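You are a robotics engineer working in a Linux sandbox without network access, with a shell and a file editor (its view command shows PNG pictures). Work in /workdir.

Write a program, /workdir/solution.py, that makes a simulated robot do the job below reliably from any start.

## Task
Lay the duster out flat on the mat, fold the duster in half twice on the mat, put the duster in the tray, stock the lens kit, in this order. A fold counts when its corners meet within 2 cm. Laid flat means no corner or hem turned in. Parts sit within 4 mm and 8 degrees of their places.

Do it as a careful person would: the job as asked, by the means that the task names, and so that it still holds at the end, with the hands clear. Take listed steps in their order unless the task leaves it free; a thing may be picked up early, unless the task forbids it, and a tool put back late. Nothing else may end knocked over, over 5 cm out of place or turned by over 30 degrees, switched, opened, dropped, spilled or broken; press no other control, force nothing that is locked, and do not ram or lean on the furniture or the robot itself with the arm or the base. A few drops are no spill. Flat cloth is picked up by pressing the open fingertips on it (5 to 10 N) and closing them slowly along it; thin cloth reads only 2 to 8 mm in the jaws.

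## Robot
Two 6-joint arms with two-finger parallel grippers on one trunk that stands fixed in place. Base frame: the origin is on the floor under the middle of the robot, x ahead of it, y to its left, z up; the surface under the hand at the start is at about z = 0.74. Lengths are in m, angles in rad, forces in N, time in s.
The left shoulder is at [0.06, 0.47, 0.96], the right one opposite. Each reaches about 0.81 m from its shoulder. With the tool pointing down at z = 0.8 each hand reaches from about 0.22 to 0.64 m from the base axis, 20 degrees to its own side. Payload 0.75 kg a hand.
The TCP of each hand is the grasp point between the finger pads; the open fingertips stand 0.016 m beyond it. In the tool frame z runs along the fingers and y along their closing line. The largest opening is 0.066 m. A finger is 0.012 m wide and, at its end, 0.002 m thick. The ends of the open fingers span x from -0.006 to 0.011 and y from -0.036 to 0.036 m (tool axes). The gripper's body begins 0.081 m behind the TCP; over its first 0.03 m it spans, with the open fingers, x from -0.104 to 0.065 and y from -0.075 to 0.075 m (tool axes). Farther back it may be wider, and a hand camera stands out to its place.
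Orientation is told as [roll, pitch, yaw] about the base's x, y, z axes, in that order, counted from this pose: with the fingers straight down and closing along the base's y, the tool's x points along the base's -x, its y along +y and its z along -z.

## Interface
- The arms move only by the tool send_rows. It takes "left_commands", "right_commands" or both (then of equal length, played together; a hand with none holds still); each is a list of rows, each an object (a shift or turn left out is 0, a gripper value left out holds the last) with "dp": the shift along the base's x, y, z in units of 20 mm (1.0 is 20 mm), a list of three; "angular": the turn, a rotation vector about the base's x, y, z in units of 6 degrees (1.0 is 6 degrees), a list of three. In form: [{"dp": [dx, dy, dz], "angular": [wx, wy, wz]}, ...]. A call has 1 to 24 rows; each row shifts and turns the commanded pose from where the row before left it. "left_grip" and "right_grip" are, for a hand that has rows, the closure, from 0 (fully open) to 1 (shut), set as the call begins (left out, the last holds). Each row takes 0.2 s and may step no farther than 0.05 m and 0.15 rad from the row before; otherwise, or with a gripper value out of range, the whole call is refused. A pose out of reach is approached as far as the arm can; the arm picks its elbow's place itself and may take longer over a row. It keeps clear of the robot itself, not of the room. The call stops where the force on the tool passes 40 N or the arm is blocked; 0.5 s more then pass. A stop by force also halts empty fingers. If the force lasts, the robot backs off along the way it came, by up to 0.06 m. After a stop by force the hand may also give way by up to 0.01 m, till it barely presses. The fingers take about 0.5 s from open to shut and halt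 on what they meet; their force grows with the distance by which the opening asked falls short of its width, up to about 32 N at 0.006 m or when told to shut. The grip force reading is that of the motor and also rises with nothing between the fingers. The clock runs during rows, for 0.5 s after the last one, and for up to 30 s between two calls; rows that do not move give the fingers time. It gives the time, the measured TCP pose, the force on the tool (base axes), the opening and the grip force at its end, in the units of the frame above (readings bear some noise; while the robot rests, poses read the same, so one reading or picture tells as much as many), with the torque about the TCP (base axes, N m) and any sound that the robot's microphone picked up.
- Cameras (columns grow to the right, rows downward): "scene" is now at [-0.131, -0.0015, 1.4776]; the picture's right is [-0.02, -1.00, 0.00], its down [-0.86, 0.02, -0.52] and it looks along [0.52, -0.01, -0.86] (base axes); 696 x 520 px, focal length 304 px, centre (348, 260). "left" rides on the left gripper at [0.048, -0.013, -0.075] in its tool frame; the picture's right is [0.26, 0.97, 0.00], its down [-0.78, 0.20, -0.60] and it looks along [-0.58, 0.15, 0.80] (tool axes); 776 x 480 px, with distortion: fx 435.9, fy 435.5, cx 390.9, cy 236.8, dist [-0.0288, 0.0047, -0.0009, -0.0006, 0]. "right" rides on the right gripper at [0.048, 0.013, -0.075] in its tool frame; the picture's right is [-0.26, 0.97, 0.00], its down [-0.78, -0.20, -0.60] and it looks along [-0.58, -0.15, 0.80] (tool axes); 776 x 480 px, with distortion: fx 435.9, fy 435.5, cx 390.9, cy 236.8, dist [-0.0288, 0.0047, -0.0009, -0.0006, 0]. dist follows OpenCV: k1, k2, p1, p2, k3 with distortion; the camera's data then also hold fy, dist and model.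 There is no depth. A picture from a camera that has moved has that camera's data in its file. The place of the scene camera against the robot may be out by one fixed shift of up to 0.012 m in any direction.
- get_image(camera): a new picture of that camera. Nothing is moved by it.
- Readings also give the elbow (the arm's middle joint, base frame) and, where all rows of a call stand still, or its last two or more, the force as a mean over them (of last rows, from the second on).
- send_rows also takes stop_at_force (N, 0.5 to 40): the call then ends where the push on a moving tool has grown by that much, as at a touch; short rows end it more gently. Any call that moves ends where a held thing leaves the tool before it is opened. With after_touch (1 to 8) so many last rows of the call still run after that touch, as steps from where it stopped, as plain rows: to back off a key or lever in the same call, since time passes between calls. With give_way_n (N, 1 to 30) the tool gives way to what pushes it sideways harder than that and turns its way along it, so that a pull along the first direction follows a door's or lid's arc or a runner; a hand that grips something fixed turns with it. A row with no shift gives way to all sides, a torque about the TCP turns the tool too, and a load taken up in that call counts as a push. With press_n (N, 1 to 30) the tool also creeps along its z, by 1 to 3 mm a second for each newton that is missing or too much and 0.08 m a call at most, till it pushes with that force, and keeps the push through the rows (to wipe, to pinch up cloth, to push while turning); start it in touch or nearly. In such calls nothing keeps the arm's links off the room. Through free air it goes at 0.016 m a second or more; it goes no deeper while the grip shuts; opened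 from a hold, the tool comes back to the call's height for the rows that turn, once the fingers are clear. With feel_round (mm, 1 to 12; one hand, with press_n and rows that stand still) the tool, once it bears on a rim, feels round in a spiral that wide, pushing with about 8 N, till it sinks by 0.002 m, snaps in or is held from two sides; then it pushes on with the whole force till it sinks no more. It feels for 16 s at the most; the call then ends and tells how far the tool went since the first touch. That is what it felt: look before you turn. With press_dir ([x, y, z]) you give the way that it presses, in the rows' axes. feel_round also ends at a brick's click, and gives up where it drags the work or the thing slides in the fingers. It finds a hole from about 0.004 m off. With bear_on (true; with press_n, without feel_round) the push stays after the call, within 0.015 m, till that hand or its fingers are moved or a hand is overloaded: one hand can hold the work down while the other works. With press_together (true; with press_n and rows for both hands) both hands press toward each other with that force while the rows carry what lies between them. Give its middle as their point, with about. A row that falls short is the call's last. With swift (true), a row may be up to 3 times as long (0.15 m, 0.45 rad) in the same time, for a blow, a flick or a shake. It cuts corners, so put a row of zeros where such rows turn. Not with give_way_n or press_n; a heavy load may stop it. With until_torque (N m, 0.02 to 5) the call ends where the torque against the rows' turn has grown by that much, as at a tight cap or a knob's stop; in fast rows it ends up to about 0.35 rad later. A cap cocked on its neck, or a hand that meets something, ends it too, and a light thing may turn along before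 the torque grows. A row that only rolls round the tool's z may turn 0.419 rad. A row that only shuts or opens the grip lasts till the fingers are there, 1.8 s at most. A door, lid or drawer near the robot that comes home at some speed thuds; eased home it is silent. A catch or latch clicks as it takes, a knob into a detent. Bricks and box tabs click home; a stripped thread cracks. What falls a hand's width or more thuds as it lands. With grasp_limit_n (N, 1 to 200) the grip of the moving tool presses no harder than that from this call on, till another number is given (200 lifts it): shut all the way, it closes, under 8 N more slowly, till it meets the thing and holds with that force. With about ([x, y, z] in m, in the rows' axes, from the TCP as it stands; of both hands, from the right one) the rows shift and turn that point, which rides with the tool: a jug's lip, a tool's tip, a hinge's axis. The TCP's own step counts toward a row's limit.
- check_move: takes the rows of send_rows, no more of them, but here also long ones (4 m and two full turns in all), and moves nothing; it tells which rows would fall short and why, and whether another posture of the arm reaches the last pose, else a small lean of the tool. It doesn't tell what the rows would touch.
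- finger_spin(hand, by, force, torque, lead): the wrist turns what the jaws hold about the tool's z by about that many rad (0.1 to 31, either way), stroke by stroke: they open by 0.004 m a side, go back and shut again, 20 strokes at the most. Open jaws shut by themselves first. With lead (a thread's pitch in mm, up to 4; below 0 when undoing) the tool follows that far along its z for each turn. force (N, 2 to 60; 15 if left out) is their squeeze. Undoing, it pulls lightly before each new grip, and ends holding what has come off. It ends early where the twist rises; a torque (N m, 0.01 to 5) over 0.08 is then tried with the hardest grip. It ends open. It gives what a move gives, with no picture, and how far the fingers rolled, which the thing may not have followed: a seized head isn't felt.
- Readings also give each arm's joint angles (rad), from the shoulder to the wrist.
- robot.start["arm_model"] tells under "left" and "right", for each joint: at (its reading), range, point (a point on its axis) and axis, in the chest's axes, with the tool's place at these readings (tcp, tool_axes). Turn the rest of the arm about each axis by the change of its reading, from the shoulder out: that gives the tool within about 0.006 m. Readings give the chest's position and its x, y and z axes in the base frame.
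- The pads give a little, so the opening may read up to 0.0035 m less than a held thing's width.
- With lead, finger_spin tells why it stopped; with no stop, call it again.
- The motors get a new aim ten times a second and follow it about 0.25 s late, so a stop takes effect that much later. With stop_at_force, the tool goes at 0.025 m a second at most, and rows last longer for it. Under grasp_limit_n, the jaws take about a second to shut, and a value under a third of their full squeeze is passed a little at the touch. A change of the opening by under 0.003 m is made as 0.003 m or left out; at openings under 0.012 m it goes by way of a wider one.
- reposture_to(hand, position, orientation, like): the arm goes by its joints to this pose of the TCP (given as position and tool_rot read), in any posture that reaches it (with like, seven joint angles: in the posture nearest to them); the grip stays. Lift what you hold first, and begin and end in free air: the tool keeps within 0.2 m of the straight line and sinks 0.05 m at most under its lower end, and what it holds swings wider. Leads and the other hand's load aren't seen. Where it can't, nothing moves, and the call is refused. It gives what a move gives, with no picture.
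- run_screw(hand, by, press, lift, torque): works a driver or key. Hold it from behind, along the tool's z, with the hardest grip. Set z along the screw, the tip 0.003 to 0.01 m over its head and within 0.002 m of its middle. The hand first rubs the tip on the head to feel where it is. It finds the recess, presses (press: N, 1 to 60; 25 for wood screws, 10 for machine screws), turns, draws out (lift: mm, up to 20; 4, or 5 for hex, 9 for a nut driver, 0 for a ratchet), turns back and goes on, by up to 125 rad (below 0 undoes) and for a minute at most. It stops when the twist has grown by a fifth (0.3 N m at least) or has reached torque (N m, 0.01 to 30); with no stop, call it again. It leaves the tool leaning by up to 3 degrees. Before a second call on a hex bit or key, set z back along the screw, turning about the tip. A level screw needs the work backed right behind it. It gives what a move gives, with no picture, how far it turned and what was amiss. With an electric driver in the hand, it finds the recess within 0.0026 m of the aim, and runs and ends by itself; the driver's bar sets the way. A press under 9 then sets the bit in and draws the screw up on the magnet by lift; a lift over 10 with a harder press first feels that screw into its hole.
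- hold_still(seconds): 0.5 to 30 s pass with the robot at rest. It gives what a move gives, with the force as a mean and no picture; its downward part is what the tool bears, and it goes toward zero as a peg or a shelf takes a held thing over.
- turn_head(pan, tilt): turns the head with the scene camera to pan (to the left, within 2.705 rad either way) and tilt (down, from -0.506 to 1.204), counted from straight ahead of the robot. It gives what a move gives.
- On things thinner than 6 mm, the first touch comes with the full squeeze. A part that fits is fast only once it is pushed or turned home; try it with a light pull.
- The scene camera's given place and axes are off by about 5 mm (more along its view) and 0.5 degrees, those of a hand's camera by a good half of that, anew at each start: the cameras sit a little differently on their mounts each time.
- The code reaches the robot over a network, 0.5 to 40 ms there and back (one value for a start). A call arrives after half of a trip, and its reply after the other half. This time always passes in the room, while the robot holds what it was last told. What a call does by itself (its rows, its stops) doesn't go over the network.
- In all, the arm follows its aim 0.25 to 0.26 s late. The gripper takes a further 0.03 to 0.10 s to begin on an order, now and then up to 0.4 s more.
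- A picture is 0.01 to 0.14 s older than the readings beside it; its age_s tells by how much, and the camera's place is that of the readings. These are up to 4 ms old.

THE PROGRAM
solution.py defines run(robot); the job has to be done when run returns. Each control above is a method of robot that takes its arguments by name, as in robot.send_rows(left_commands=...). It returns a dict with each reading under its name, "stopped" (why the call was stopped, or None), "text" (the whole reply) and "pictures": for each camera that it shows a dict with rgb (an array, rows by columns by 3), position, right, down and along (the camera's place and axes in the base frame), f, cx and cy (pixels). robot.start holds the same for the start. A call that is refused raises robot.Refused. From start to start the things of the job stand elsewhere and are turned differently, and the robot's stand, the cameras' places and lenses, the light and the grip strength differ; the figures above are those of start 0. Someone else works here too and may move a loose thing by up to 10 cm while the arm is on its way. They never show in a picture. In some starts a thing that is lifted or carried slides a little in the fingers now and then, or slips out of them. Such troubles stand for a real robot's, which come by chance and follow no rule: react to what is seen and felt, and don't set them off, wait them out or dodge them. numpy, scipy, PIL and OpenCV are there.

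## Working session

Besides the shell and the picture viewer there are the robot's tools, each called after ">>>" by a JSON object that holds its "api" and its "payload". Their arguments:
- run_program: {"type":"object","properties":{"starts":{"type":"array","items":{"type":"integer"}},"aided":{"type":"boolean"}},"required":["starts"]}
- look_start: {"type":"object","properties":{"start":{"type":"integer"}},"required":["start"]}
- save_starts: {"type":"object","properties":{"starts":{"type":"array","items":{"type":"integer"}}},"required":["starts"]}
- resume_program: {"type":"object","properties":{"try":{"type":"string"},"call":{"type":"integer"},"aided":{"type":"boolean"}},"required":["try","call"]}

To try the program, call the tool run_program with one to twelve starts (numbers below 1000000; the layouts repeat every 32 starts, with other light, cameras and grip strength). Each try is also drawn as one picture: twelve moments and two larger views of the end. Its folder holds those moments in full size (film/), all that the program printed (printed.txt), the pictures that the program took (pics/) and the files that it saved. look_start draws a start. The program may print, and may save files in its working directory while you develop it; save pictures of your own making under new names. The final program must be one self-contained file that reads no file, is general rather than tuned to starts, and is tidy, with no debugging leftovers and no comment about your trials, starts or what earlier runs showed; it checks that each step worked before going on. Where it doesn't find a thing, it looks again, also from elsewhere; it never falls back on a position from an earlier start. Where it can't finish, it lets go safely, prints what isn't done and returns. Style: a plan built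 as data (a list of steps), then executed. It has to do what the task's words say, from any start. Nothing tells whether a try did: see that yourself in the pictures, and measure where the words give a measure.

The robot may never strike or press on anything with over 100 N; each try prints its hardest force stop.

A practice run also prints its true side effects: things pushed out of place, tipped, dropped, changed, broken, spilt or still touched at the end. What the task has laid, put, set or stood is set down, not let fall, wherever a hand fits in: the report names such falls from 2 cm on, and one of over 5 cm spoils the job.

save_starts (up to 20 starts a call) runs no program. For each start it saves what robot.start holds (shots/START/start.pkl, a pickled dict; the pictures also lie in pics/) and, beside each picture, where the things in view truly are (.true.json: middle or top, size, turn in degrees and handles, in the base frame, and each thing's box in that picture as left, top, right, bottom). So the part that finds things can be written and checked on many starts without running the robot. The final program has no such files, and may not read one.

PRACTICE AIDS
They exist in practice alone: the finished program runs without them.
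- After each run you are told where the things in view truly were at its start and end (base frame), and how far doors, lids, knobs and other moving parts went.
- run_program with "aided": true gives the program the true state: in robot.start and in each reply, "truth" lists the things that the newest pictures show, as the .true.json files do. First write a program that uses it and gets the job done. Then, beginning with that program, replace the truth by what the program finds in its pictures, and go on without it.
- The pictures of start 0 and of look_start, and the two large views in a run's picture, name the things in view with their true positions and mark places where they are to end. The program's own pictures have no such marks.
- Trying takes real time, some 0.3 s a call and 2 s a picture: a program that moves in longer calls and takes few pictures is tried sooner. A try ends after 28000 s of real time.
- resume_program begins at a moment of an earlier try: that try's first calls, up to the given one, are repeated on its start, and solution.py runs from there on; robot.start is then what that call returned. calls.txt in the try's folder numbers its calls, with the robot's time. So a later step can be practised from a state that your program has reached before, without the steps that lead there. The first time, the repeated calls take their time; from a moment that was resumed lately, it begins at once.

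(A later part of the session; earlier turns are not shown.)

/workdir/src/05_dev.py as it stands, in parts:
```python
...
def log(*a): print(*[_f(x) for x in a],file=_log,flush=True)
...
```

View /workdir/pics/b.png

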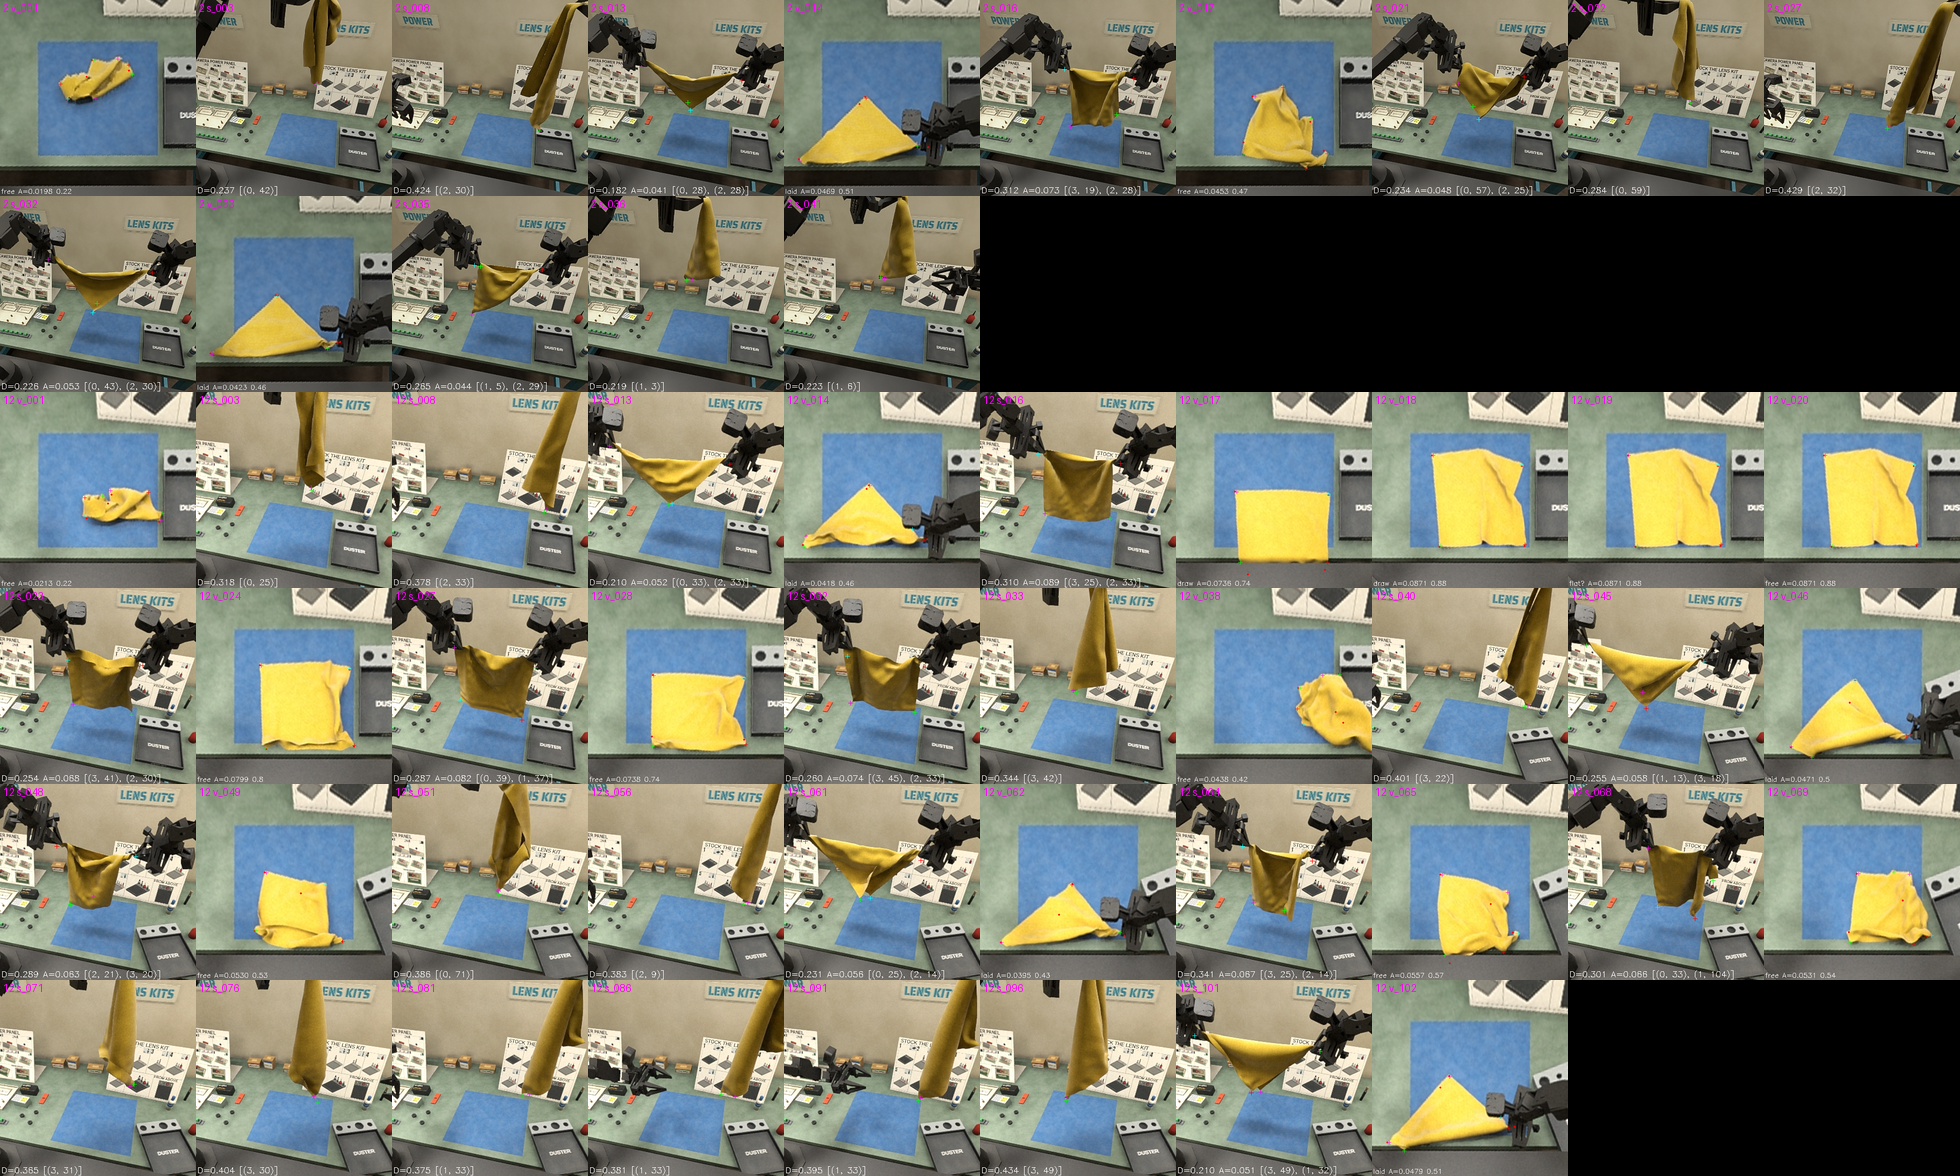

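View /workdir/pics/a.png

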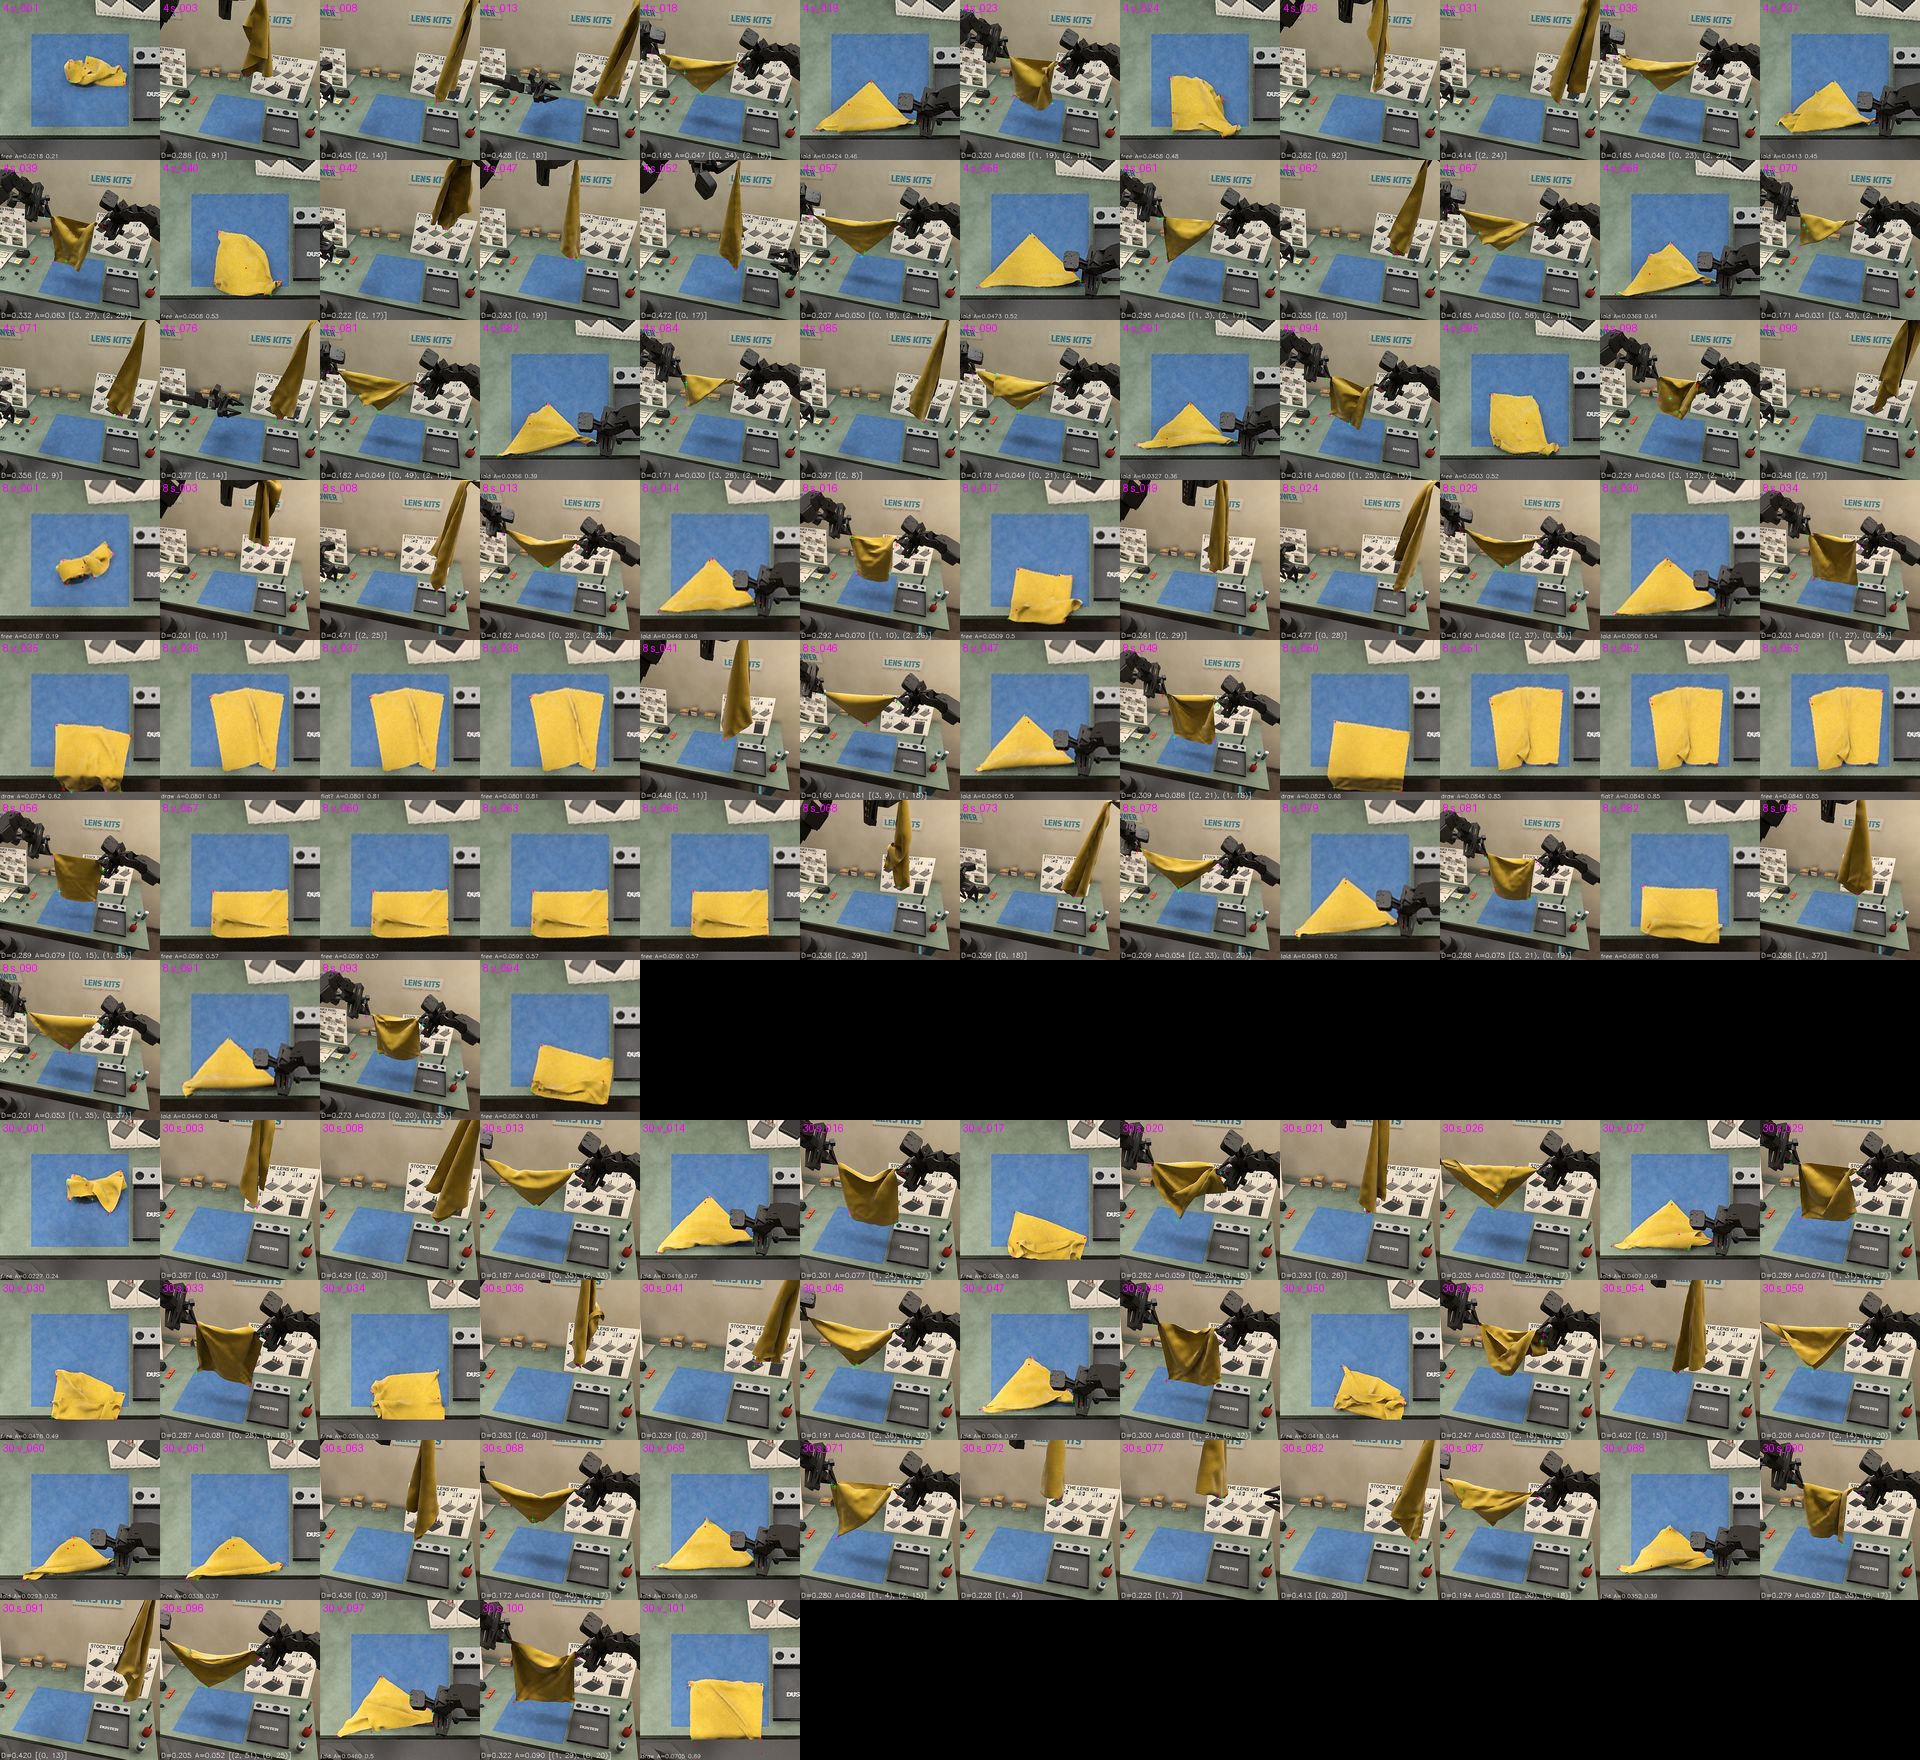

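```bash
cd /workdir && sed -n '/^def stretch/,/^def drag/p' /tmp/src_bak_b/40_pinch.py | head -40; cat > dev/hang.py <<'E'
import sys,re,glob,ast,numpy as np
rows=[]
for f in sorted(glob.glob(f'/workdir/runs/{sys.argv[1]}_start*/log.txt')):
    L=open(f).read().split('\n'); last=''; A=None
    for i,l in enumerate(L):
        if l.startswith('NEXT'): last='apex'
        if l.startswith('HEMS'): last='hem'
        if l.startswith('AIR'): last='air'
        m=re.search(r'pic s_\d+ D=([\d.]+) A=([\d.]+) (.*) rt',l)
        if m: A=float(m[2]); off=ast.literal_eval(m[3])
        if l.startswith('HANG'):
            m=re.match(r'HANG (\[.*?\]) (\[\[.*?\]\]) ([\d.]+) (.*)',l); c=np.array(ast.literal_eval(m[2]))
            rows.append((last,A,float(m[3]),round(np.linalg.norm(c[off[0][0]]-c[off[1][0]]),3),off[0][1],off[1][1],abs(off[0][0]-off[1][0])%2,f.split('start')[1].split('/')[0]))
for k in sys.argv[2:]:
    print(k); print('; '.join(f"{r[1]:.3f} sp{r[2]:.3f} c{r[3]:.3f} o{r[4]},{r[5]}"+('' if r[6] else ' D') for r in sorted(rows) if r[0]==k))
E
python3 dev/hang.py 070 apex hem; grep -h '^AIR' runs/070_start*/log.txt | awk '{print $3,$4}' | awk '{k=int($2/5)*5; a[k]=a[k]" "$1*1000} END{for(k in a) print k":"a[k]}' | sort -n
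```

```text
def stretch(rig, most):
    """Part the hands till the cloth is taut. Returns the width between them."""
    apart = unit(rig.tips("left") - rig.tips("right"))
    for _ in range(10):
        before = span(rig)
        way = apart * min(0.06, (most + 0.02 - before) / 2)
        rig.shift({"left": way, "right": -way}, step=0.004, stop_at_force=6)
        log("stretch", before, span(rig))  #D
        if span(rig) < before + 0.004 or span(rig) > most or not all(holding(rig, hand) for hand in HANDS):
            break
    return span(rig)


def stroke_wrist(hand, start, shift):
    farthest = max(start, start + shift, key=lambda p: norm(p - SHOULDER[hand][:2]))
    return wrist_for(hand, farthest, bearing(hand, farthest), 0)


def drag(rig, strokes):
apex
0.030 sp0.269 c0.265 o26,15; 0.031 sp0.278 c0.284 o43,17; 0.044 sp0.241 c0.248 o5,29; 0.045 sp0.262 c0.273 o3,17; 0.047 sp0.252 c0.252 o8,18; 0.048 sp0.239 c0.250 o4,15; 0.053 sp0.205 c0.255 o22,31; 0.057 sp0.212 c0.263 o35,17; 0.059 sp0.276 c0.291 o105,33; 0.060 sp0.230 c0.259 o25,13; 0.063 sp0.225 c0.263 o27,28; 0.063 sp0.258 c0.277 o21,20; 0.067 sp0.212 c0.243 o25,14; 0.067 sp0.227 c0.250 o25,20; 0.068 sp0.222 c0.244 o22,24; 0.068 sp0.234 c0.264 o19,19; 0.068 sp0.266 c0.303 o19,42; 0.070 sp0.238 c0.237 o10,26; 0.071 sp0.239 c0.249 o5,30; 0.072 sp0.253 c0.284 o27,20; 0.073 sp0.223 c0.270 o15,43; 0.073 sp0.235 c0.280 o19,28; 0.073 sp0.245 c0.297 o20,35; 0.074 sp0.228 c0.264 o31,17; 0.074 sp0.244 c0.290 o33,17; 0.075 sp0.241 c0.245 o25,34; 0.075 sp0.265 c0.295 o21,19; 0.076 sp0.237 c0.257 o22,5; 0.077 sp0.228 c0.227 o18,36; 0.077 sp0.228 c0.273 o7,48; 0.077 sp0.239 c0.284 o24,37; 0.077 sp0.248 c0.253 o16,17; 0.078 sp0.255 c0.290 o12,27; 0.078 sp0.265 c0.278 o16,21; 0.079 sp0.262 c0.297 o18,19; 0.079 sp0.272 c0.277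 o22,29; 0.079 sp0.283 c0.284 o7,17; 0.081 sp0.215 c0.237 o17,24; 0.081 sp0.231 c0.275 o21,32; 0.081 sp0.254 c0.274 o17,15; 0.084 sp0.254 c0.302 o26,30; 0.085 sp0.278 c0.284 o9,26; 0.086 sp0.263 c0.291 o21,18; 0.087 sp0.230 c0.241 o14,22; 0.088 sp0.255 c0.294 o18,23; 0.089 sp0.242 c0.282 o25,33; 0.090 sp0.250 c0.293 o12,33; 0.090 sp0.258 c0.286 o29,20; 0.090 sp0.271 c0.298 o15,35; 0.091 sp0.242 c0.288 o27,29; 0.091 sp0.255 c0.291 o16,26
hem
0.045 sp0.194 c0.176 o122,14; 0.047 sp0.218 c0.266 o26,34; 0.048 sp0.230 c0.275 o57,25 D; 0.053 sp0.232 c0.272 o18,33 D; 0.059 sp0.253 c0.289 o28,15; 0.060 sp0.192 c0.227 o14,36; 0.063 sp0.179 c0.223 o26,30; 0.066 sp0.165 c0.259 o33,104; 0.068 sp0.196 c0.227 o19,39; 0.068 sp0.207 c0.264 o41,30; 0.073 sp0.165 c0.173 o30,35; 0.073 sp0.234 c0.288 o28,34; 0.074 sp0.193 c0.279 o49,41; 0.074 sp0.220 c0.270 o39,15; 0.074 sp0.227 c0.284 o45,33; 0.075 sp0.227 c0.286 o31,42; 0.076 sp0.201 c0.235 o14,25; 0.076 sp0.236 c0.234 o49,41; 0.077 sp0.238 c0.274 o30,34; 0.078 sp0.256 c0.275 o23,38; 0.079 sp0.201 c0.227 o22,37; 0.079 sp0.242 c0.283 o15,56; 0.079 sp0.277 c0.275 o23,22; 0.080 sp0.217 c0.248 o33,25; 0.080 sp0.229 c0.247 o30,37; 0.081 sp0.230 c0.280 o33,31; 0.081 sp0.241 c0.279 o20,29; 0.081 sp0.243 c0.272 o28,18; 0.082 sp0.221 c0.290 o39,37; 0.084 sp0.245 c0.296 o28,37; 0.085 sp0.234 c0.285 o28,30; 0.085 sp0.241 c0.287 o32,32; 0.086 sp0.235 c0.291 o38,34; 0.087 sp0.217 c0.267 o32,30; 0.087 sp0.221 c0.280 o48,35; 0.088 sp0.217 c0.276 o41,35; 0.089 sp0.219 c0.274 o34,32; 0.090 sp0.248 c0.295 o34,32; 0.092 sp0.238 c0.300 o35,38; 0.098 sp0.238 c0.283 o24,27
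0: 1.8 2
5: 1.8 1.8
10: 6.8
15: 1.2 1.4 1.7 2.2 0 0 0 0 0 1.4
20: 1.4 0 0 1.5 1.2 1.7 1.7 1.7 0 0 1.4 1.6 1.6 1.6 1.7 1.7 1.6 2
25: 1.6 1 0.6 1.2 1.6 1.6 1.8 1.8 1.5 0.8 1.1 1.5 1.5 1.5 1.5 7.6 0 0 0 0 0 0
30: 0 1.6 1.6 1.6 1.4 1.6 1.6 1.5 1.5 1.5 1.5 1.5 1.5 1.5 1.5 2 1.5 0.5 1.5 1.2 1.3 0.6 1.6 1.5 1.2 1.3 1.5 1.2 1.2 1.6 1.6 0.8 1.6 2 1.6 1.6 0.4 1.5 2 1.4 1.9 1 1.7 0.7 0 1.2 1.4 0 2 1.7 1.4 1.4 1.4 1.7 1.9 1.4 1.7 1.2 1.7 1.7 1.7 1.4
```

```bash
cd /workdir && awk '/pic s_033/,/pic s_040/' runs/070_start12/log.txt | grep -v 'pic [ah]_' | cut -c1-190 | tail -32
```

```text
  > 220 310.3 l [0.422, 0.305, 1.187] [-88, 32, -14] F[3.5, -1.0, 2.2] w0.002/4.6 r [0.424, -0.003, 1.172] [88, 28, 38] F[-0.3, 0.1, -1.8] w0.0006/29.4  
  > 221 311.4 l [0.418, 0.307, 1.184] [-87, 32, -14] F[2.0, -1.8, 1.4] w0.002/4.4 r [0.42, -0.005, 1.191] [87, 31, 39] F[-1.0, -2.4, -2.2] w0.0006/28.8  
  > 222 312.5 l [0.419, 0.308, 1.184] [-87, 32, -13] F[1.0, -1.3, 0.8] w0.066/0.0  
  > 223 313.9 l [0.419, 0.369, 1.218] [-86, 32, -13] F[-0.5, -0.5, -1.7] w0.066/0.0  
ROUND 313.9 223 ['right'] 0
  > 224 317.5 l [0.247, 0.449, 1.062] [-11, 11, 2] F[2.3, -0.4, 1.8] w0.066/0.1  
  > 225 319.9 r [0.39, -0.069, 1.372] [132, 46, 58] F[1.2, 0.9, 0.6] w0.0/22.6 stopped in row 10 (right hand): the held thing left the tool; the commanded pose is now the measured 
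  > 226 320.9 r [0.381, -0.089, 1.399] [139, 51, 61] F[1.3, 2.8, 4.0] w0.0/22.9  
  > 227 323.0 r [0.381, -0.089, 1.399] [140, 51, 61] F[3.0, 2.1, 4.0] w0.0/22.9  
ROUND 323.0 227 [] 0
  > 228 328.1 r [0.243, -0.334, 1.065] [31, 10, 3] F[1.0, 0.7, 1.1] w0.0/22.4  
TOP free A=0.0438 [[[0.355, -0.066, 0.779], [0.248, -0.206, 0.74], [0.329, -0.092, 0.764], [0.46, 0.055, 0.743]], 0.42, 0.799]
  pic v_038 free A=0.0438 0.42 rt 719
HEMS []
  > 230 329.4 r [0.243, -0.335, 1.064] [31, 9, 3] F[1.1, 0.8, 0.4] w0.0/22.9  
  > 231 332.5 r [0.41, 0.005, 0.815] [64, 9, 19] F[0.8, 0.8, 0.9] w0.0658/0.0  
  > 233 333.2 r [0.434, -0.009, 0.814] [65, 9, 18] F[-2.7, -3.7, 1.0] w0.0658/0.1  
  pic p_039 z2 (3, 6) rt 724
  > 235 334.9 r [0.458, 0.045, 0.783] [65, 9, 19] F[-0.1, -0.9, 0.7] w0.0498/0.1  
  > 236 335.6 r [0.454, 0.042, 0.769] [65, 9, 19] F[0.8, 0.6, 0.6] w0.0498/0.1  
  > 237 337.9 r [0.454, 0.041, 0.762] [66, 12, 18] F[-1.4, -2.6, 8.0] w0.0498/0.0  
  > 238 339.2 r [0.454, 0.041, 0.762] [64, 6, 20] F[-7.2, -9.0, 7.8] w0.0496/0.1  
  > 239 340.3 r [0.454, 0.042, 0.76] [65, 8, 19] F[-0.9, -2.3, 10.5] w0.0494/0.2  
level {'right': 0.1541} {'right': [0.4443, 0.7456]}
  > 240 345.9 r [0.458, 0.04, 0.76] [65, 9, 19] F[-0.3, -3.3, 8.7] w0.0018/4.2  
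  > 241 347.0 r [0.45, 0.036, 0.785] [65, 7, 17] F[0.4, 0.0, -1.8] w0.0018/3.7  
PINCH right 0.05 [64.9207, 21] 0.0018 [3, 13]
ROUND 347.0 241 ['right'] 0
  > 242 352.4 r [0.406, -0.055, 1.359] [-26, 48, 50] F[4.2, 4.0, 1.8] w0.0018/3.8  
  > 243 353.5 r [0.396, -0.073, 1.414] [-42, 53, 55] F[-1.6, -2.1, -6.0] w0.0022/5.3  
  > 244 355.6 r [0.394, -0.075, 1.419] [-43, 53, 55] F[-0.8, -1.3, -3.0] w0.0018/3.6  
  pic s_040 D=0.401 [(3, 22)] rt 774
```

```bash
cd /workdir && python3 - <<'E'
import glob,re
n=0
for f in sorted(glob.glob('runs/06[78]_start*/log.txt')):
    L=open(f).read().split('\n')
    i=0
    while i<len(L):
        if L[i].startswith('stretch'):
            j=i; seq=[]
            while L[j].startswith(('stretch','  >')) and (L[j].startswith('stretch') or L[j+1].startswith('stretch')):
                if L[j].startswith('stretch'): seq.append(L[j].split()[1:]); last=L[j-1]
                j+=1
            w0=re.findall(r'w([\d.]+)/([\d.]+)',L[i-2]); w1=re.findall(r'w([\d.]+)/([\d.]+)',last)
            nxt=[l for l in L[j:j+6] if 'pic s_' in l]
            n+=1
            if n<48: print(f[5:16],seq[0][0],'->',seq[-1][1],len(seq),[(round(float(a)*1000,1),round(float(b))) for a,b in w0],[(round(float(a)*1000,1),round(float(b))) for a,b in w1],nxt[0][12:62] if nxt else '')
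            i=j
        i+=1
E
```

```text
067_start0/ 0.2809 -> 0.2884 2 [(1.8, 32), (1.8, 32)] [(1.8, 32), (1.8, 32)] D=0.182 A=0.042 [(0, 25), (2, 35)] rt 187
067_start0/ 0.2329 -> 0.2782 2 [(1.4, 32), (1.8, 32)] [(1.4, 33), (1.8, 32)] D=0.289 A=0.084 [(1, 14), (2, 35)] rt 322
067_start0/ 0.1932 -> 0.2505 2 [(1.8, 32), (1.8, 32)] [(1.8, 32), (1.8, 32)] D=0.285 A=0.092 [(0, 25), (3, 36)] rt 462
067_start0/ 0.2039 -> 0.2442 2 [(1.8, 32), (1.8, 32)] [(1.8, 32), (1.8, 32)] D=0.315 A=0.084 [(1, 26), (2, 38)] rt 555
067_start0/ 0.1848 -> 0.2356 3 [(2.3, 8), (1.4, 30)] [(2.5, 8), (1.4, 30)] D=0.364 A=0.088 [(0, 11), (3, 25)] rt 647
067_start0/ 0.2288 -> 0.2664 6 [(2.3, 3), (1.8, 32)] [(2.3, 3), (1.8, 32)] D=0.279 A=0.093 [(1, 33), (2, 35)] rt 833
067_start1/ 0.2785 -> 0.3392 2 [(1.9, 33), (2.5, 33)] [(1.9, 33), (2.5, 33)] D=0.166 A=0.043 [(2, 20), (0, 30)] rt 328
067_start1/ 0.2022 -> 0.2588 2 [(2.2, 6), (2.5, 33)] [(2.2, 5), (2.5, 33)] D=0.305 A=0.080 [(1, 7), (0, 31)] rt 465
067_start1/ 0.2036 -> 0.2598 2 [(1.9, 33), (2.2, 7)] [(1.9, 33), (2.2, 6)] D=0.283 A=0.090 [(2, 26), (3, 29)] rt 605
067_start12 0.2821 -> 0.3666 1 [(1.8, 29), (0.8, 29)] [(1.8, 29), (0.0, 23)] D=0.345 A=0.050 [(2, 24), (1, 333)] rt 449
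067_start12 0.2414 -> 0.3696 3 [(1.8, 29), (1.8, 29)] [(1.8, 29), (1.8, 29)] D=0.166 A=0.045 [(2, 22), (0, 27)] rt 560
067_start12 0.2249 -> 0.298 1 [(1.8, 3), (1.8, 29)] [(0.8, 0), (1.8, 29)] D=0.361 A=0.026 [(0, 322), (0, 27)] rt 678
067_start12 0.1662 -> 0.2832 3 [(2.0, 29), (1.8, 29)] [(2.0, 30), (1.8, 29)] D=0.237 A=0.064 [(3, 64), (0, 26)] rt 796
067_start12 0.2009 -> 0.2712 2 [(1.4, 29), (1.8, 29)] [(1.4, 30), (1.8, 29)] D=0.282 A=0.078 [(1, 17), (0, 26)] rt 907
067_start12 0.1937 -> 0.3921 2 [(1.6, 10), (2.2, 3)] [(0.0, 0), (2.2, 4)] D=0.407 A=0.056 [(2, 394), (3, 24)] rt 1204
067_start12 0.2197 -> 0.3778 3 [(1.8, 29), (2.2, 4)] [(1.8, 30), (2.4, 4)] D=0.187 A=0.050 [(1, 6), (3, 17)] rt 1289
067_start12 0.2067 -> 0.2494 2 [(1.8, 29), (2.4, 4)] [(1.8, 29), (2.4, 4)] D=0.326 A=0.077 [(0, 27), (3, 18)] rt 1367
067_start12 0.2828 -> 0.3351 2 [(1.6, 28), (1.6, 29)] [(1.6, 29), (1.6, 29)] D=0.208 A=0.060 [(0, 22), (2, 96)] rt 1471
067_start12 0.2287 -> 0.2905 2 [(1.8, 29), (1.6, 29)] [(1.8, 29), (1.6, 29)] D=0.271 A=0.082 [(3, 17), (2, 65)] rt 1562
067_start12 0.2968 -> 0.3385 2 [(1.8, 29), (4.0, 8)] [(1.8, 29), (4.0, 8)] D=0.160 A=0.041 [(0, 26), (2, 35)] rt 1705
067_start12 0.1946 -> 0.2516 2 [(1.6, 29), (4.0, 8)] [(1.6, 29), (4.0, 8)] D=0.236 A=0.063 [(3, 14), (2, 33)] rt 1802
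067_start12 0.2752 -> 0.279 1 [(1.6, 29), (1.8, 30)] [(1.6, 30), (1.8, 29)] D=0.204 A=0.049 [(3, 11), (1, 56)] rt 1914
067_start12 0.2123 -> 0.2509 2 [(2.0, 6), (1.8, 29)] [(2.2, 6), (1.8, 29)] D=0.293 A=0.084 [(0, 21), (1, 56)] rt 1997
067_start2/ 0.2799 -> 0.4641 3 [(2.5, 4), (3.2, 11)] [(1.8, 33), (2.0, 6)] D=0.159 A=0.048 [(2, 25), (0, 14)] rt 391
067_start2/ 0.2093 -> 0.2751 2 [(1.8, 33), (2.0, 6)] [(1.8, 33), (2.0, 6)] D=0.296 A=0.093 [(1, 19), (0, 13)] rt 524
067_start2/ 0.2219 -> 0.2718 2 [(2.2, 6), (1.8, 33)] [(2.2, 8), (1.8, 32)] D=0.281 A=0.101 [(2, 31), (3, 27)] rt 619
067_start2/ 0.2152 -> 0.2508 6 [(1.8, 33), (2.2, 5)] [(1.8, 33), (2.2, 4)] D=0.285 A=0.104 [(1, 33), (0, 31)] rt 725
067_start2/ 0.2717 -> 0.3704 3 [(1.8, 33), (2.5, 10)] [(1.8, 33), (2.5, 10)] D=0.203 A=0.066 [(1, 31), (3, 73)] rt 993
067_start2/ 0.2375 -> 0.3125 2 [(1.5, 34), (2.5, 12)] [(1.3, 34), (2.5, 11)] D=0.247 A=0.086 [(2, 21), (3, 77)] rt 1073
067_start2/ 0.316 -> 0.4339 2 [(2.0, 9), (1.5, 33)] [(2.0, 9), (1.8, 33)] D=0.179 A=0.058 [(1, 30), (3, 31)] rt 1235
067_start2/ 0.2328 -> 0.2701 2 [(1.8, 33), (1.5, 33)] [(1.8, 33), (1.5, 33)] D=0.230 A=0.051 [(0, 9), (3, 30)] rt 1324
067_start2/ 0.2606 -> 0.3361 10 [(1.8, 29), (2.2, 4)] [(1.8, 29), (2.2, 4)] D=0.196 A=0.048 [(3, 18), (1, 82)] rt 1504
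067_start2/ 0.2256 -> 0.2952 2 [(2.0, 7), (2.2, 4)] [(2.0, 7), (2.2, 4)] D=0.256 A=0.067 [(0, 27), (1, 80)] rt 1593
067_start2/ 0.2557 -> 0.4378 2 [(2.2, 6), (2.5, 15)] [(2.0, 6), (2.2, 14)] D=0.121 A=0.038 [(0, 18), (2, 31)] rt 1702
067_start2/ 0.1868 -> 0.2342 2 [(2.0, 33), (2.2, 14)] [(2.0, 34), (2.2, 14)] D=0.257 A=0.064 [(3, 19), (2, 29)] rt 1789
067_start2/ 0.2894 -> 0.3519 2 [(2.0, 33), (1.8, 32)] [(2.0, 33), (1.8, 33)] D=0.209 A=0.055 [(3, 16), (1, 30)] rt 1910
067_start3/ 0.2328 -> 0.2689 2 [(1.4, 33), (1.6, 33)] [(1.4, 33), (1.6, 33)] D=0.260 A=0.077 [(1, 25), (2, 89)] rt 533
067_start3/ 0.2935 -> 0.375 2 [(2.0, 9), (1.6, 33)] [(2.1, 9), (1.6, 33)] D=0.207 A=0.053 [(0, 17), (2, 88)] rt 634
067_start3/ 0.2602 -> 0.3254 2 [(2.1, 9), (3.3, 13)] [(2.1, 9), (3.1, 13)] D=0.093 A=0.036 [(0, 18), (2, 74)] rt 753
067_start3/ 0.2147 -> 0.2448 2 [(1.9, 33), (3.7, 33)] [(1.9, 32), (3.7, 33)] D=0.121 A=0.035 [(0, 28), (2, 15)] rt 943
067_start3/ 0.297 -> 0.3008 1 [(2.3, 29), (1.8, 33)] [(2.3, 30), (1.8, 33)] D=0.227 A=0.053 [(0, 36), (2, 31)] rt 1117
067_start3/ 0.2243 -> 0.2766 2 [(1.5, 33), (1.8, 33)] [(1.5, 34), (1.8, 33)] D=0.309 A=0.090 [(1, 4), (2, 29)] rt 1202
067_start3/ 0.2061 -> 0.3292 3 [(0.9, 32), (1.7, 30)] [(0.9, 32), (1.8, 30)] D=0.185 A=0.056 [(1, 54), (3, 54)] rt 1441
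067_start3/ 0.2062 -> 0.2163 2 [(1.1, 33), (4.3, 4)] [(1.1, 33), (4.3, 4)] D=0.136 A=0.037 [(0, 24), (3, 31)] rt 1593
067_start3/ 0.2327 -> 0.293 2 [(1.4, 33), (2.7, 33)] [(1.4, 33), (2.7, 33)] D=0.132 A=0.044 [(2, 27), (0, 67)] rt 1805
067_start30 0.2245 -> 0.3806 3 [(2.7, 5), (2.3, 32)] [(2.3, 6), (2.3, 33)] D=0.152 A=0.048 [(0, 42), (2, 27)] rt 274
067_start30 0.284 -> 0.4644 2 [(2.3, 4), (2.0, 32)] [(0.0, 26), (2.0, 33)] D=0.321 A=0.044 [(2, 389), (0, 48)] rt 1179
```

```bash
cd /workdir && sed -n '/^def drag/,$p' /tmp/src_bak_b/40_pinch.py; grep -n 'STEP fold' runs/067_start*/log.txt; awk '/STEP fold the duster once/,0' runs/067_start1/log.txt | grep -v '  pic [hp]' | cut -c1-235 | tail -32; python3 dev/m.py 067_1 8 240 v,s,h 38 99
```

```text
def drag(rig, strokes):
    """Press the fingertips of each hand on the cloth at a start and pull it along the table by a shift."""
    wrists = {hand: stroke_wrist(hand, *stroke)[1:] for hand, stroke in strokes.items()}
    rig.rise(strokes, 0.82)
    rig.move({hand: [tips_at(start, z, *wrists[hand]) for z in (0.82, TABLE + 0.025)]
              for hand, (start, _) in strokes.items()}, grip=dict.fromkeys(strokes, 0))
    rig.settle({hand: tips_at(start, TABLE + 0.008, *wrists[hand]) for hand, (start, _) in strokes.items()}, 0.004)
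    rig.stay(strokes, rows=7, **PRESS)
    begun = {hand: rig.tips(hand)[:2] for hand in strokes}
    pieces = 1 + int(max(norm(shift) for _, shift in strokes.values()) / 0.025)
    for piece in range(1, pieces + 3):
        ways = {hand: begun[hand] + shift * min(1, piece / pieces) - rig.tips(hand)[:2]
                for hand, (_, shift) in strokes.items()}
        if piece > pieces and max(map(norm, ways.values())) < 0.004:
            break
        rig.shift({hand: at(way, 0) for hand, way in ways.items()}, step=0.008, **PRESS)
    rig.move({hand: rig.pose(hand) + np.r_[0.06 * UP, 0, 0, 0] for hand in strokes}, step=0.02)
runs/067_start1/log.txt:255:STEP fold the duster once 279.1 209
runs/067_start6/log.txt:755:STEP fold the duster once 832.3 612
  > 223 291.6 l [0.431, 0.262, 0.849] [89, 0, 10] F[-3.2, 1.7, -1.1] w0.066/0.1 r [0.447, -0.05, 0.835] [90, 0, 14] F[3.4, 4.5, -2.0] w0.0654/0.0  
  > 226 293.0 l [0.443, 0.301, 0.784] [89, 1, 10] F[-0.1, -0.5, 1.4] w0.0561/0.1 r [0.45, 0.017, 0.795] [89, 1, 16] F[-1.1, 0.0, 0.2] w0.0555/0.1  
  > 227 294.9 l [0.438, 0.304, 0.773] [89, 0, 10] F[0.3, 0.2, 1.1] w0.0561/0.1 r [0.447, 0.015, 0.77] [88, 0, 15] F[-2.8, -2.9, 0.4] w0.0555/0.1  
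  > 228 296.8 l [0.435, 0.307, 0.772] [89, -1, 10] F[-0.9, 0.8, 0.2] w0.0561/0.0 r [0.448, 0.018, 0.774] [89, 0, 15] F[-3.0, -4.1, 0.6] w0.0555/0.0  
  > 229 299.4 l [0.439, 0.305, 0.76] [90, 0, 10] F[-2.3, 0.7, 4.2] w0.0558/0.0 r [0.448, 0.019, 0.763] [89, 1, 15] F[-0.2, -0.4, 1.6] w0.0555/0.3  
  > 230 300.7 l [0.439, 0.305, 0.76] [90, 0, 10] F[-5.3, 1.0, 10.7] w0.0558/0.0 r [0.449, 0.02, 0.763] [90, 1, 15] F[-3.8, -6.1, 9.0] w0.0558/0.6  
TOUCH ['left', [-0.5, -1.5], [-0.2, 0.2, -0.4], [-5.3, 1.0, 10.7]] ['right', [-2.1, -2.3], [-0.4, 0.7, -0.2], [-3.8, -6.1, 9.0]]
  > 231 302.6 r [0.447, 0.018, 0.762] [89, 0, 15] F[-5.7, -6.7, 9.0] w0.0552/0.1  
  > 232 303.9 r [0.447, 0.018, 0.762] [89, 0, 15] F[-3.6, -4.3, 8.4] w0.0552/0.1  
TOUCH ['right', [0.2, -0.7], [-0.3, -0.0, 0.3], [-3.6, -4.3, 8.4]]
  > 235 309.4 l [0.441, 0.304, 0.76] [90, 1, 10] F[-2.6, 0.8, 7.4] w0.0022/10.9 r [0.447, 0.021, 0.763] [89, 1, 16] F[0.9, 0.9, 8.0] w0.0093/32.9  
  > 236 310.2 l [0.441, 0.304, 0.76] [90, 1, 10] F[-2.4, 0.7, 8.6] w0.0022/10.5 r [0.447, 0.021, 0.763] [89, 1, 16] F[1.7, 0.6, 8.2] w0.0093/32.8  
  > 237 310.9 l [0.441, 0.304, 0.76] [90, 1, 10] F[-3.1, 0.3, 8.5] w0.0022/10.7 r [0.447, 0.021, 0.762] [89, 1, 16] F[1.3, -0.3, 8.1] w0.0093/32.4  
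  > 238 311.6 l [0.441, 0.304, 0.76] [90, 1, 10] F[-4.0, 1.0, 7.7] w0.0022/10.5 r [0.447, 0.02, 0.762] [89, 1, 16] F[0.9, 0.8, 8.0] w0.0093/32.6  
SHUT 239 left 0.0022 10.5 [0.441, 0.307, 0.744] [[0.577, -0.01, 0.747], [0.581, 0.307, 0.741], [0.302, 0.309, 0.746], [0.314, -0.001, 0.755]]
SHUT 240 right 0.0093 32.6 [0.447, 0.025, 0.747] [[0.577, -0.01, 0.747], [0.581, 0.307, 0.741], [0.302, 0.309, 0.746], [0.314, -0.001, 0.755]]
  > 241 317.4 l [0.593, 0.253, 0.926] [11, 10, 1] F[-0.2, 0.4, 1.0] w0.0022/10.2 r [0.311, 0.19, 0.925] [11, 25, 42] F[0.1, 0.5, 0.0] w0.009/32.5  
  > 242 318.3 l [0.582, 0.224, 0.926] [1, 10, -1] F[-6.1, 2.3, 0.4] w0.0019/10.2 r [0.294, 0.209, 0.92] [0, 26, 46] F[-0.1, -1.6, 1.2] w0.009/32.4  
HUNG [[0.273, 0.221, 0.776], [0.584, 0.22, 0.769], [0.59, 0.225, 0.766], [0.285, 0.252, 0.775]] 0.2849 0.2844 [0.0019, 0.009]
  pic s_051 hung rt 776
  > 244 323.8 l [0.578, 0.061, 0.795] [-1, 31, 2] F[0.4, -1.3, 1.4] w0.0022/9.7 r [0.29, 0.052, 0.783] [0, 10, 17] F[2.4, 4.1, -1.9] w0.0093/32.7  
  > 245 325.1 l [0.577, 0.023, 0.77] [-1, 39, -5] F[0.2, 0.0, 1.0] w0.0019/10.3 r [0.291, 0.012, 0.764] [0, 10, 20] F[1.5, 3.7, -1.3] w0.0093/32.8  
  > 246 327.2 l [0.573, 0.024, 0.765] [0, 39, -5] F[-3.4, 4.5, 3.4] w0.0022/10.0 r [0.293, 0.012, 0.765] [0, 10, 19] F[0.8, 0.8, -2.7] w0.0093/32.5  
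DOWN 246 [[0.267, 0.144, 0.741], [0.584, 0.159, 0.744], [0.591, 0.156, 0.748], [0.286, 0.152, 0.758]] 0.2881
  > 247 330.5 l [0.572, 0.023, 0.764] [0, 39, -5] F[-1.9, 3.8, 2.5] w0.0201/0.0 r [0.294, 0.013, 0.767] [1, 10, 20] F[-1.1, -1.3, -1.6] w0.0201/0.1  
  > 248 331.6 l [0.572, 0.008, 0.771] [0, 38, -5] F[-4.2, 5.6, 0.4] w0.0201/0.1 r [0.296, -0.005, 0.781] [0, 10, 20] F[2.0, 3.5, -2.4] w0.0201/0.1  SHORT pproached as far as the arm can: row 3 (row 3: joint 2 at its end (1 is at the sh
  > 249 332.7 l [0.57, 0.009, 0.839] [-1, 37, -4] F[-1.1, 0.9, -0.5] w0.0201/0.0 r [0.295, -0.005, 0.855] [0, 10, 19] F[-0.6, -0.6, -1.1] w0.0201/0.0  
  > 250 336.8 l [0.254, 0.44, 1.083] [-9, 12, -3] F[1.3, -0.2, 1.4] w0.0201/0.0 r [0.257, -0.323, 1.069] [30, 8, 7] F[1.0, 2.0, 1.1] w0.0201/0.0  
TOP doubled? A=0.0500 [[[0.267, 0.144, 0.741], [0.584, 0.159, 0.744], [0.591, 0.156, 0.748], [0.286, 0.152, 0.758]], 0.51, 0.758]
  pic v_052 doubled? A=0.0500 0.51 rt 818
SHEET doubled? [[0.595, 0.159], [0.593, 0.008], [0.265, 0.008], [0.266, 0.164]] [0.152, 0.328, 0.156, 0.33] [0.005, 0.003, 0.012, 0.018] 0.0146 [[2, 6], [2, 148], [0, 136], [0, 20]]
FAILED fold the duster once 336.8 251 [[21.0, 317.0, 324.0], 0.51, 0.758]
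(1920, 480)
```

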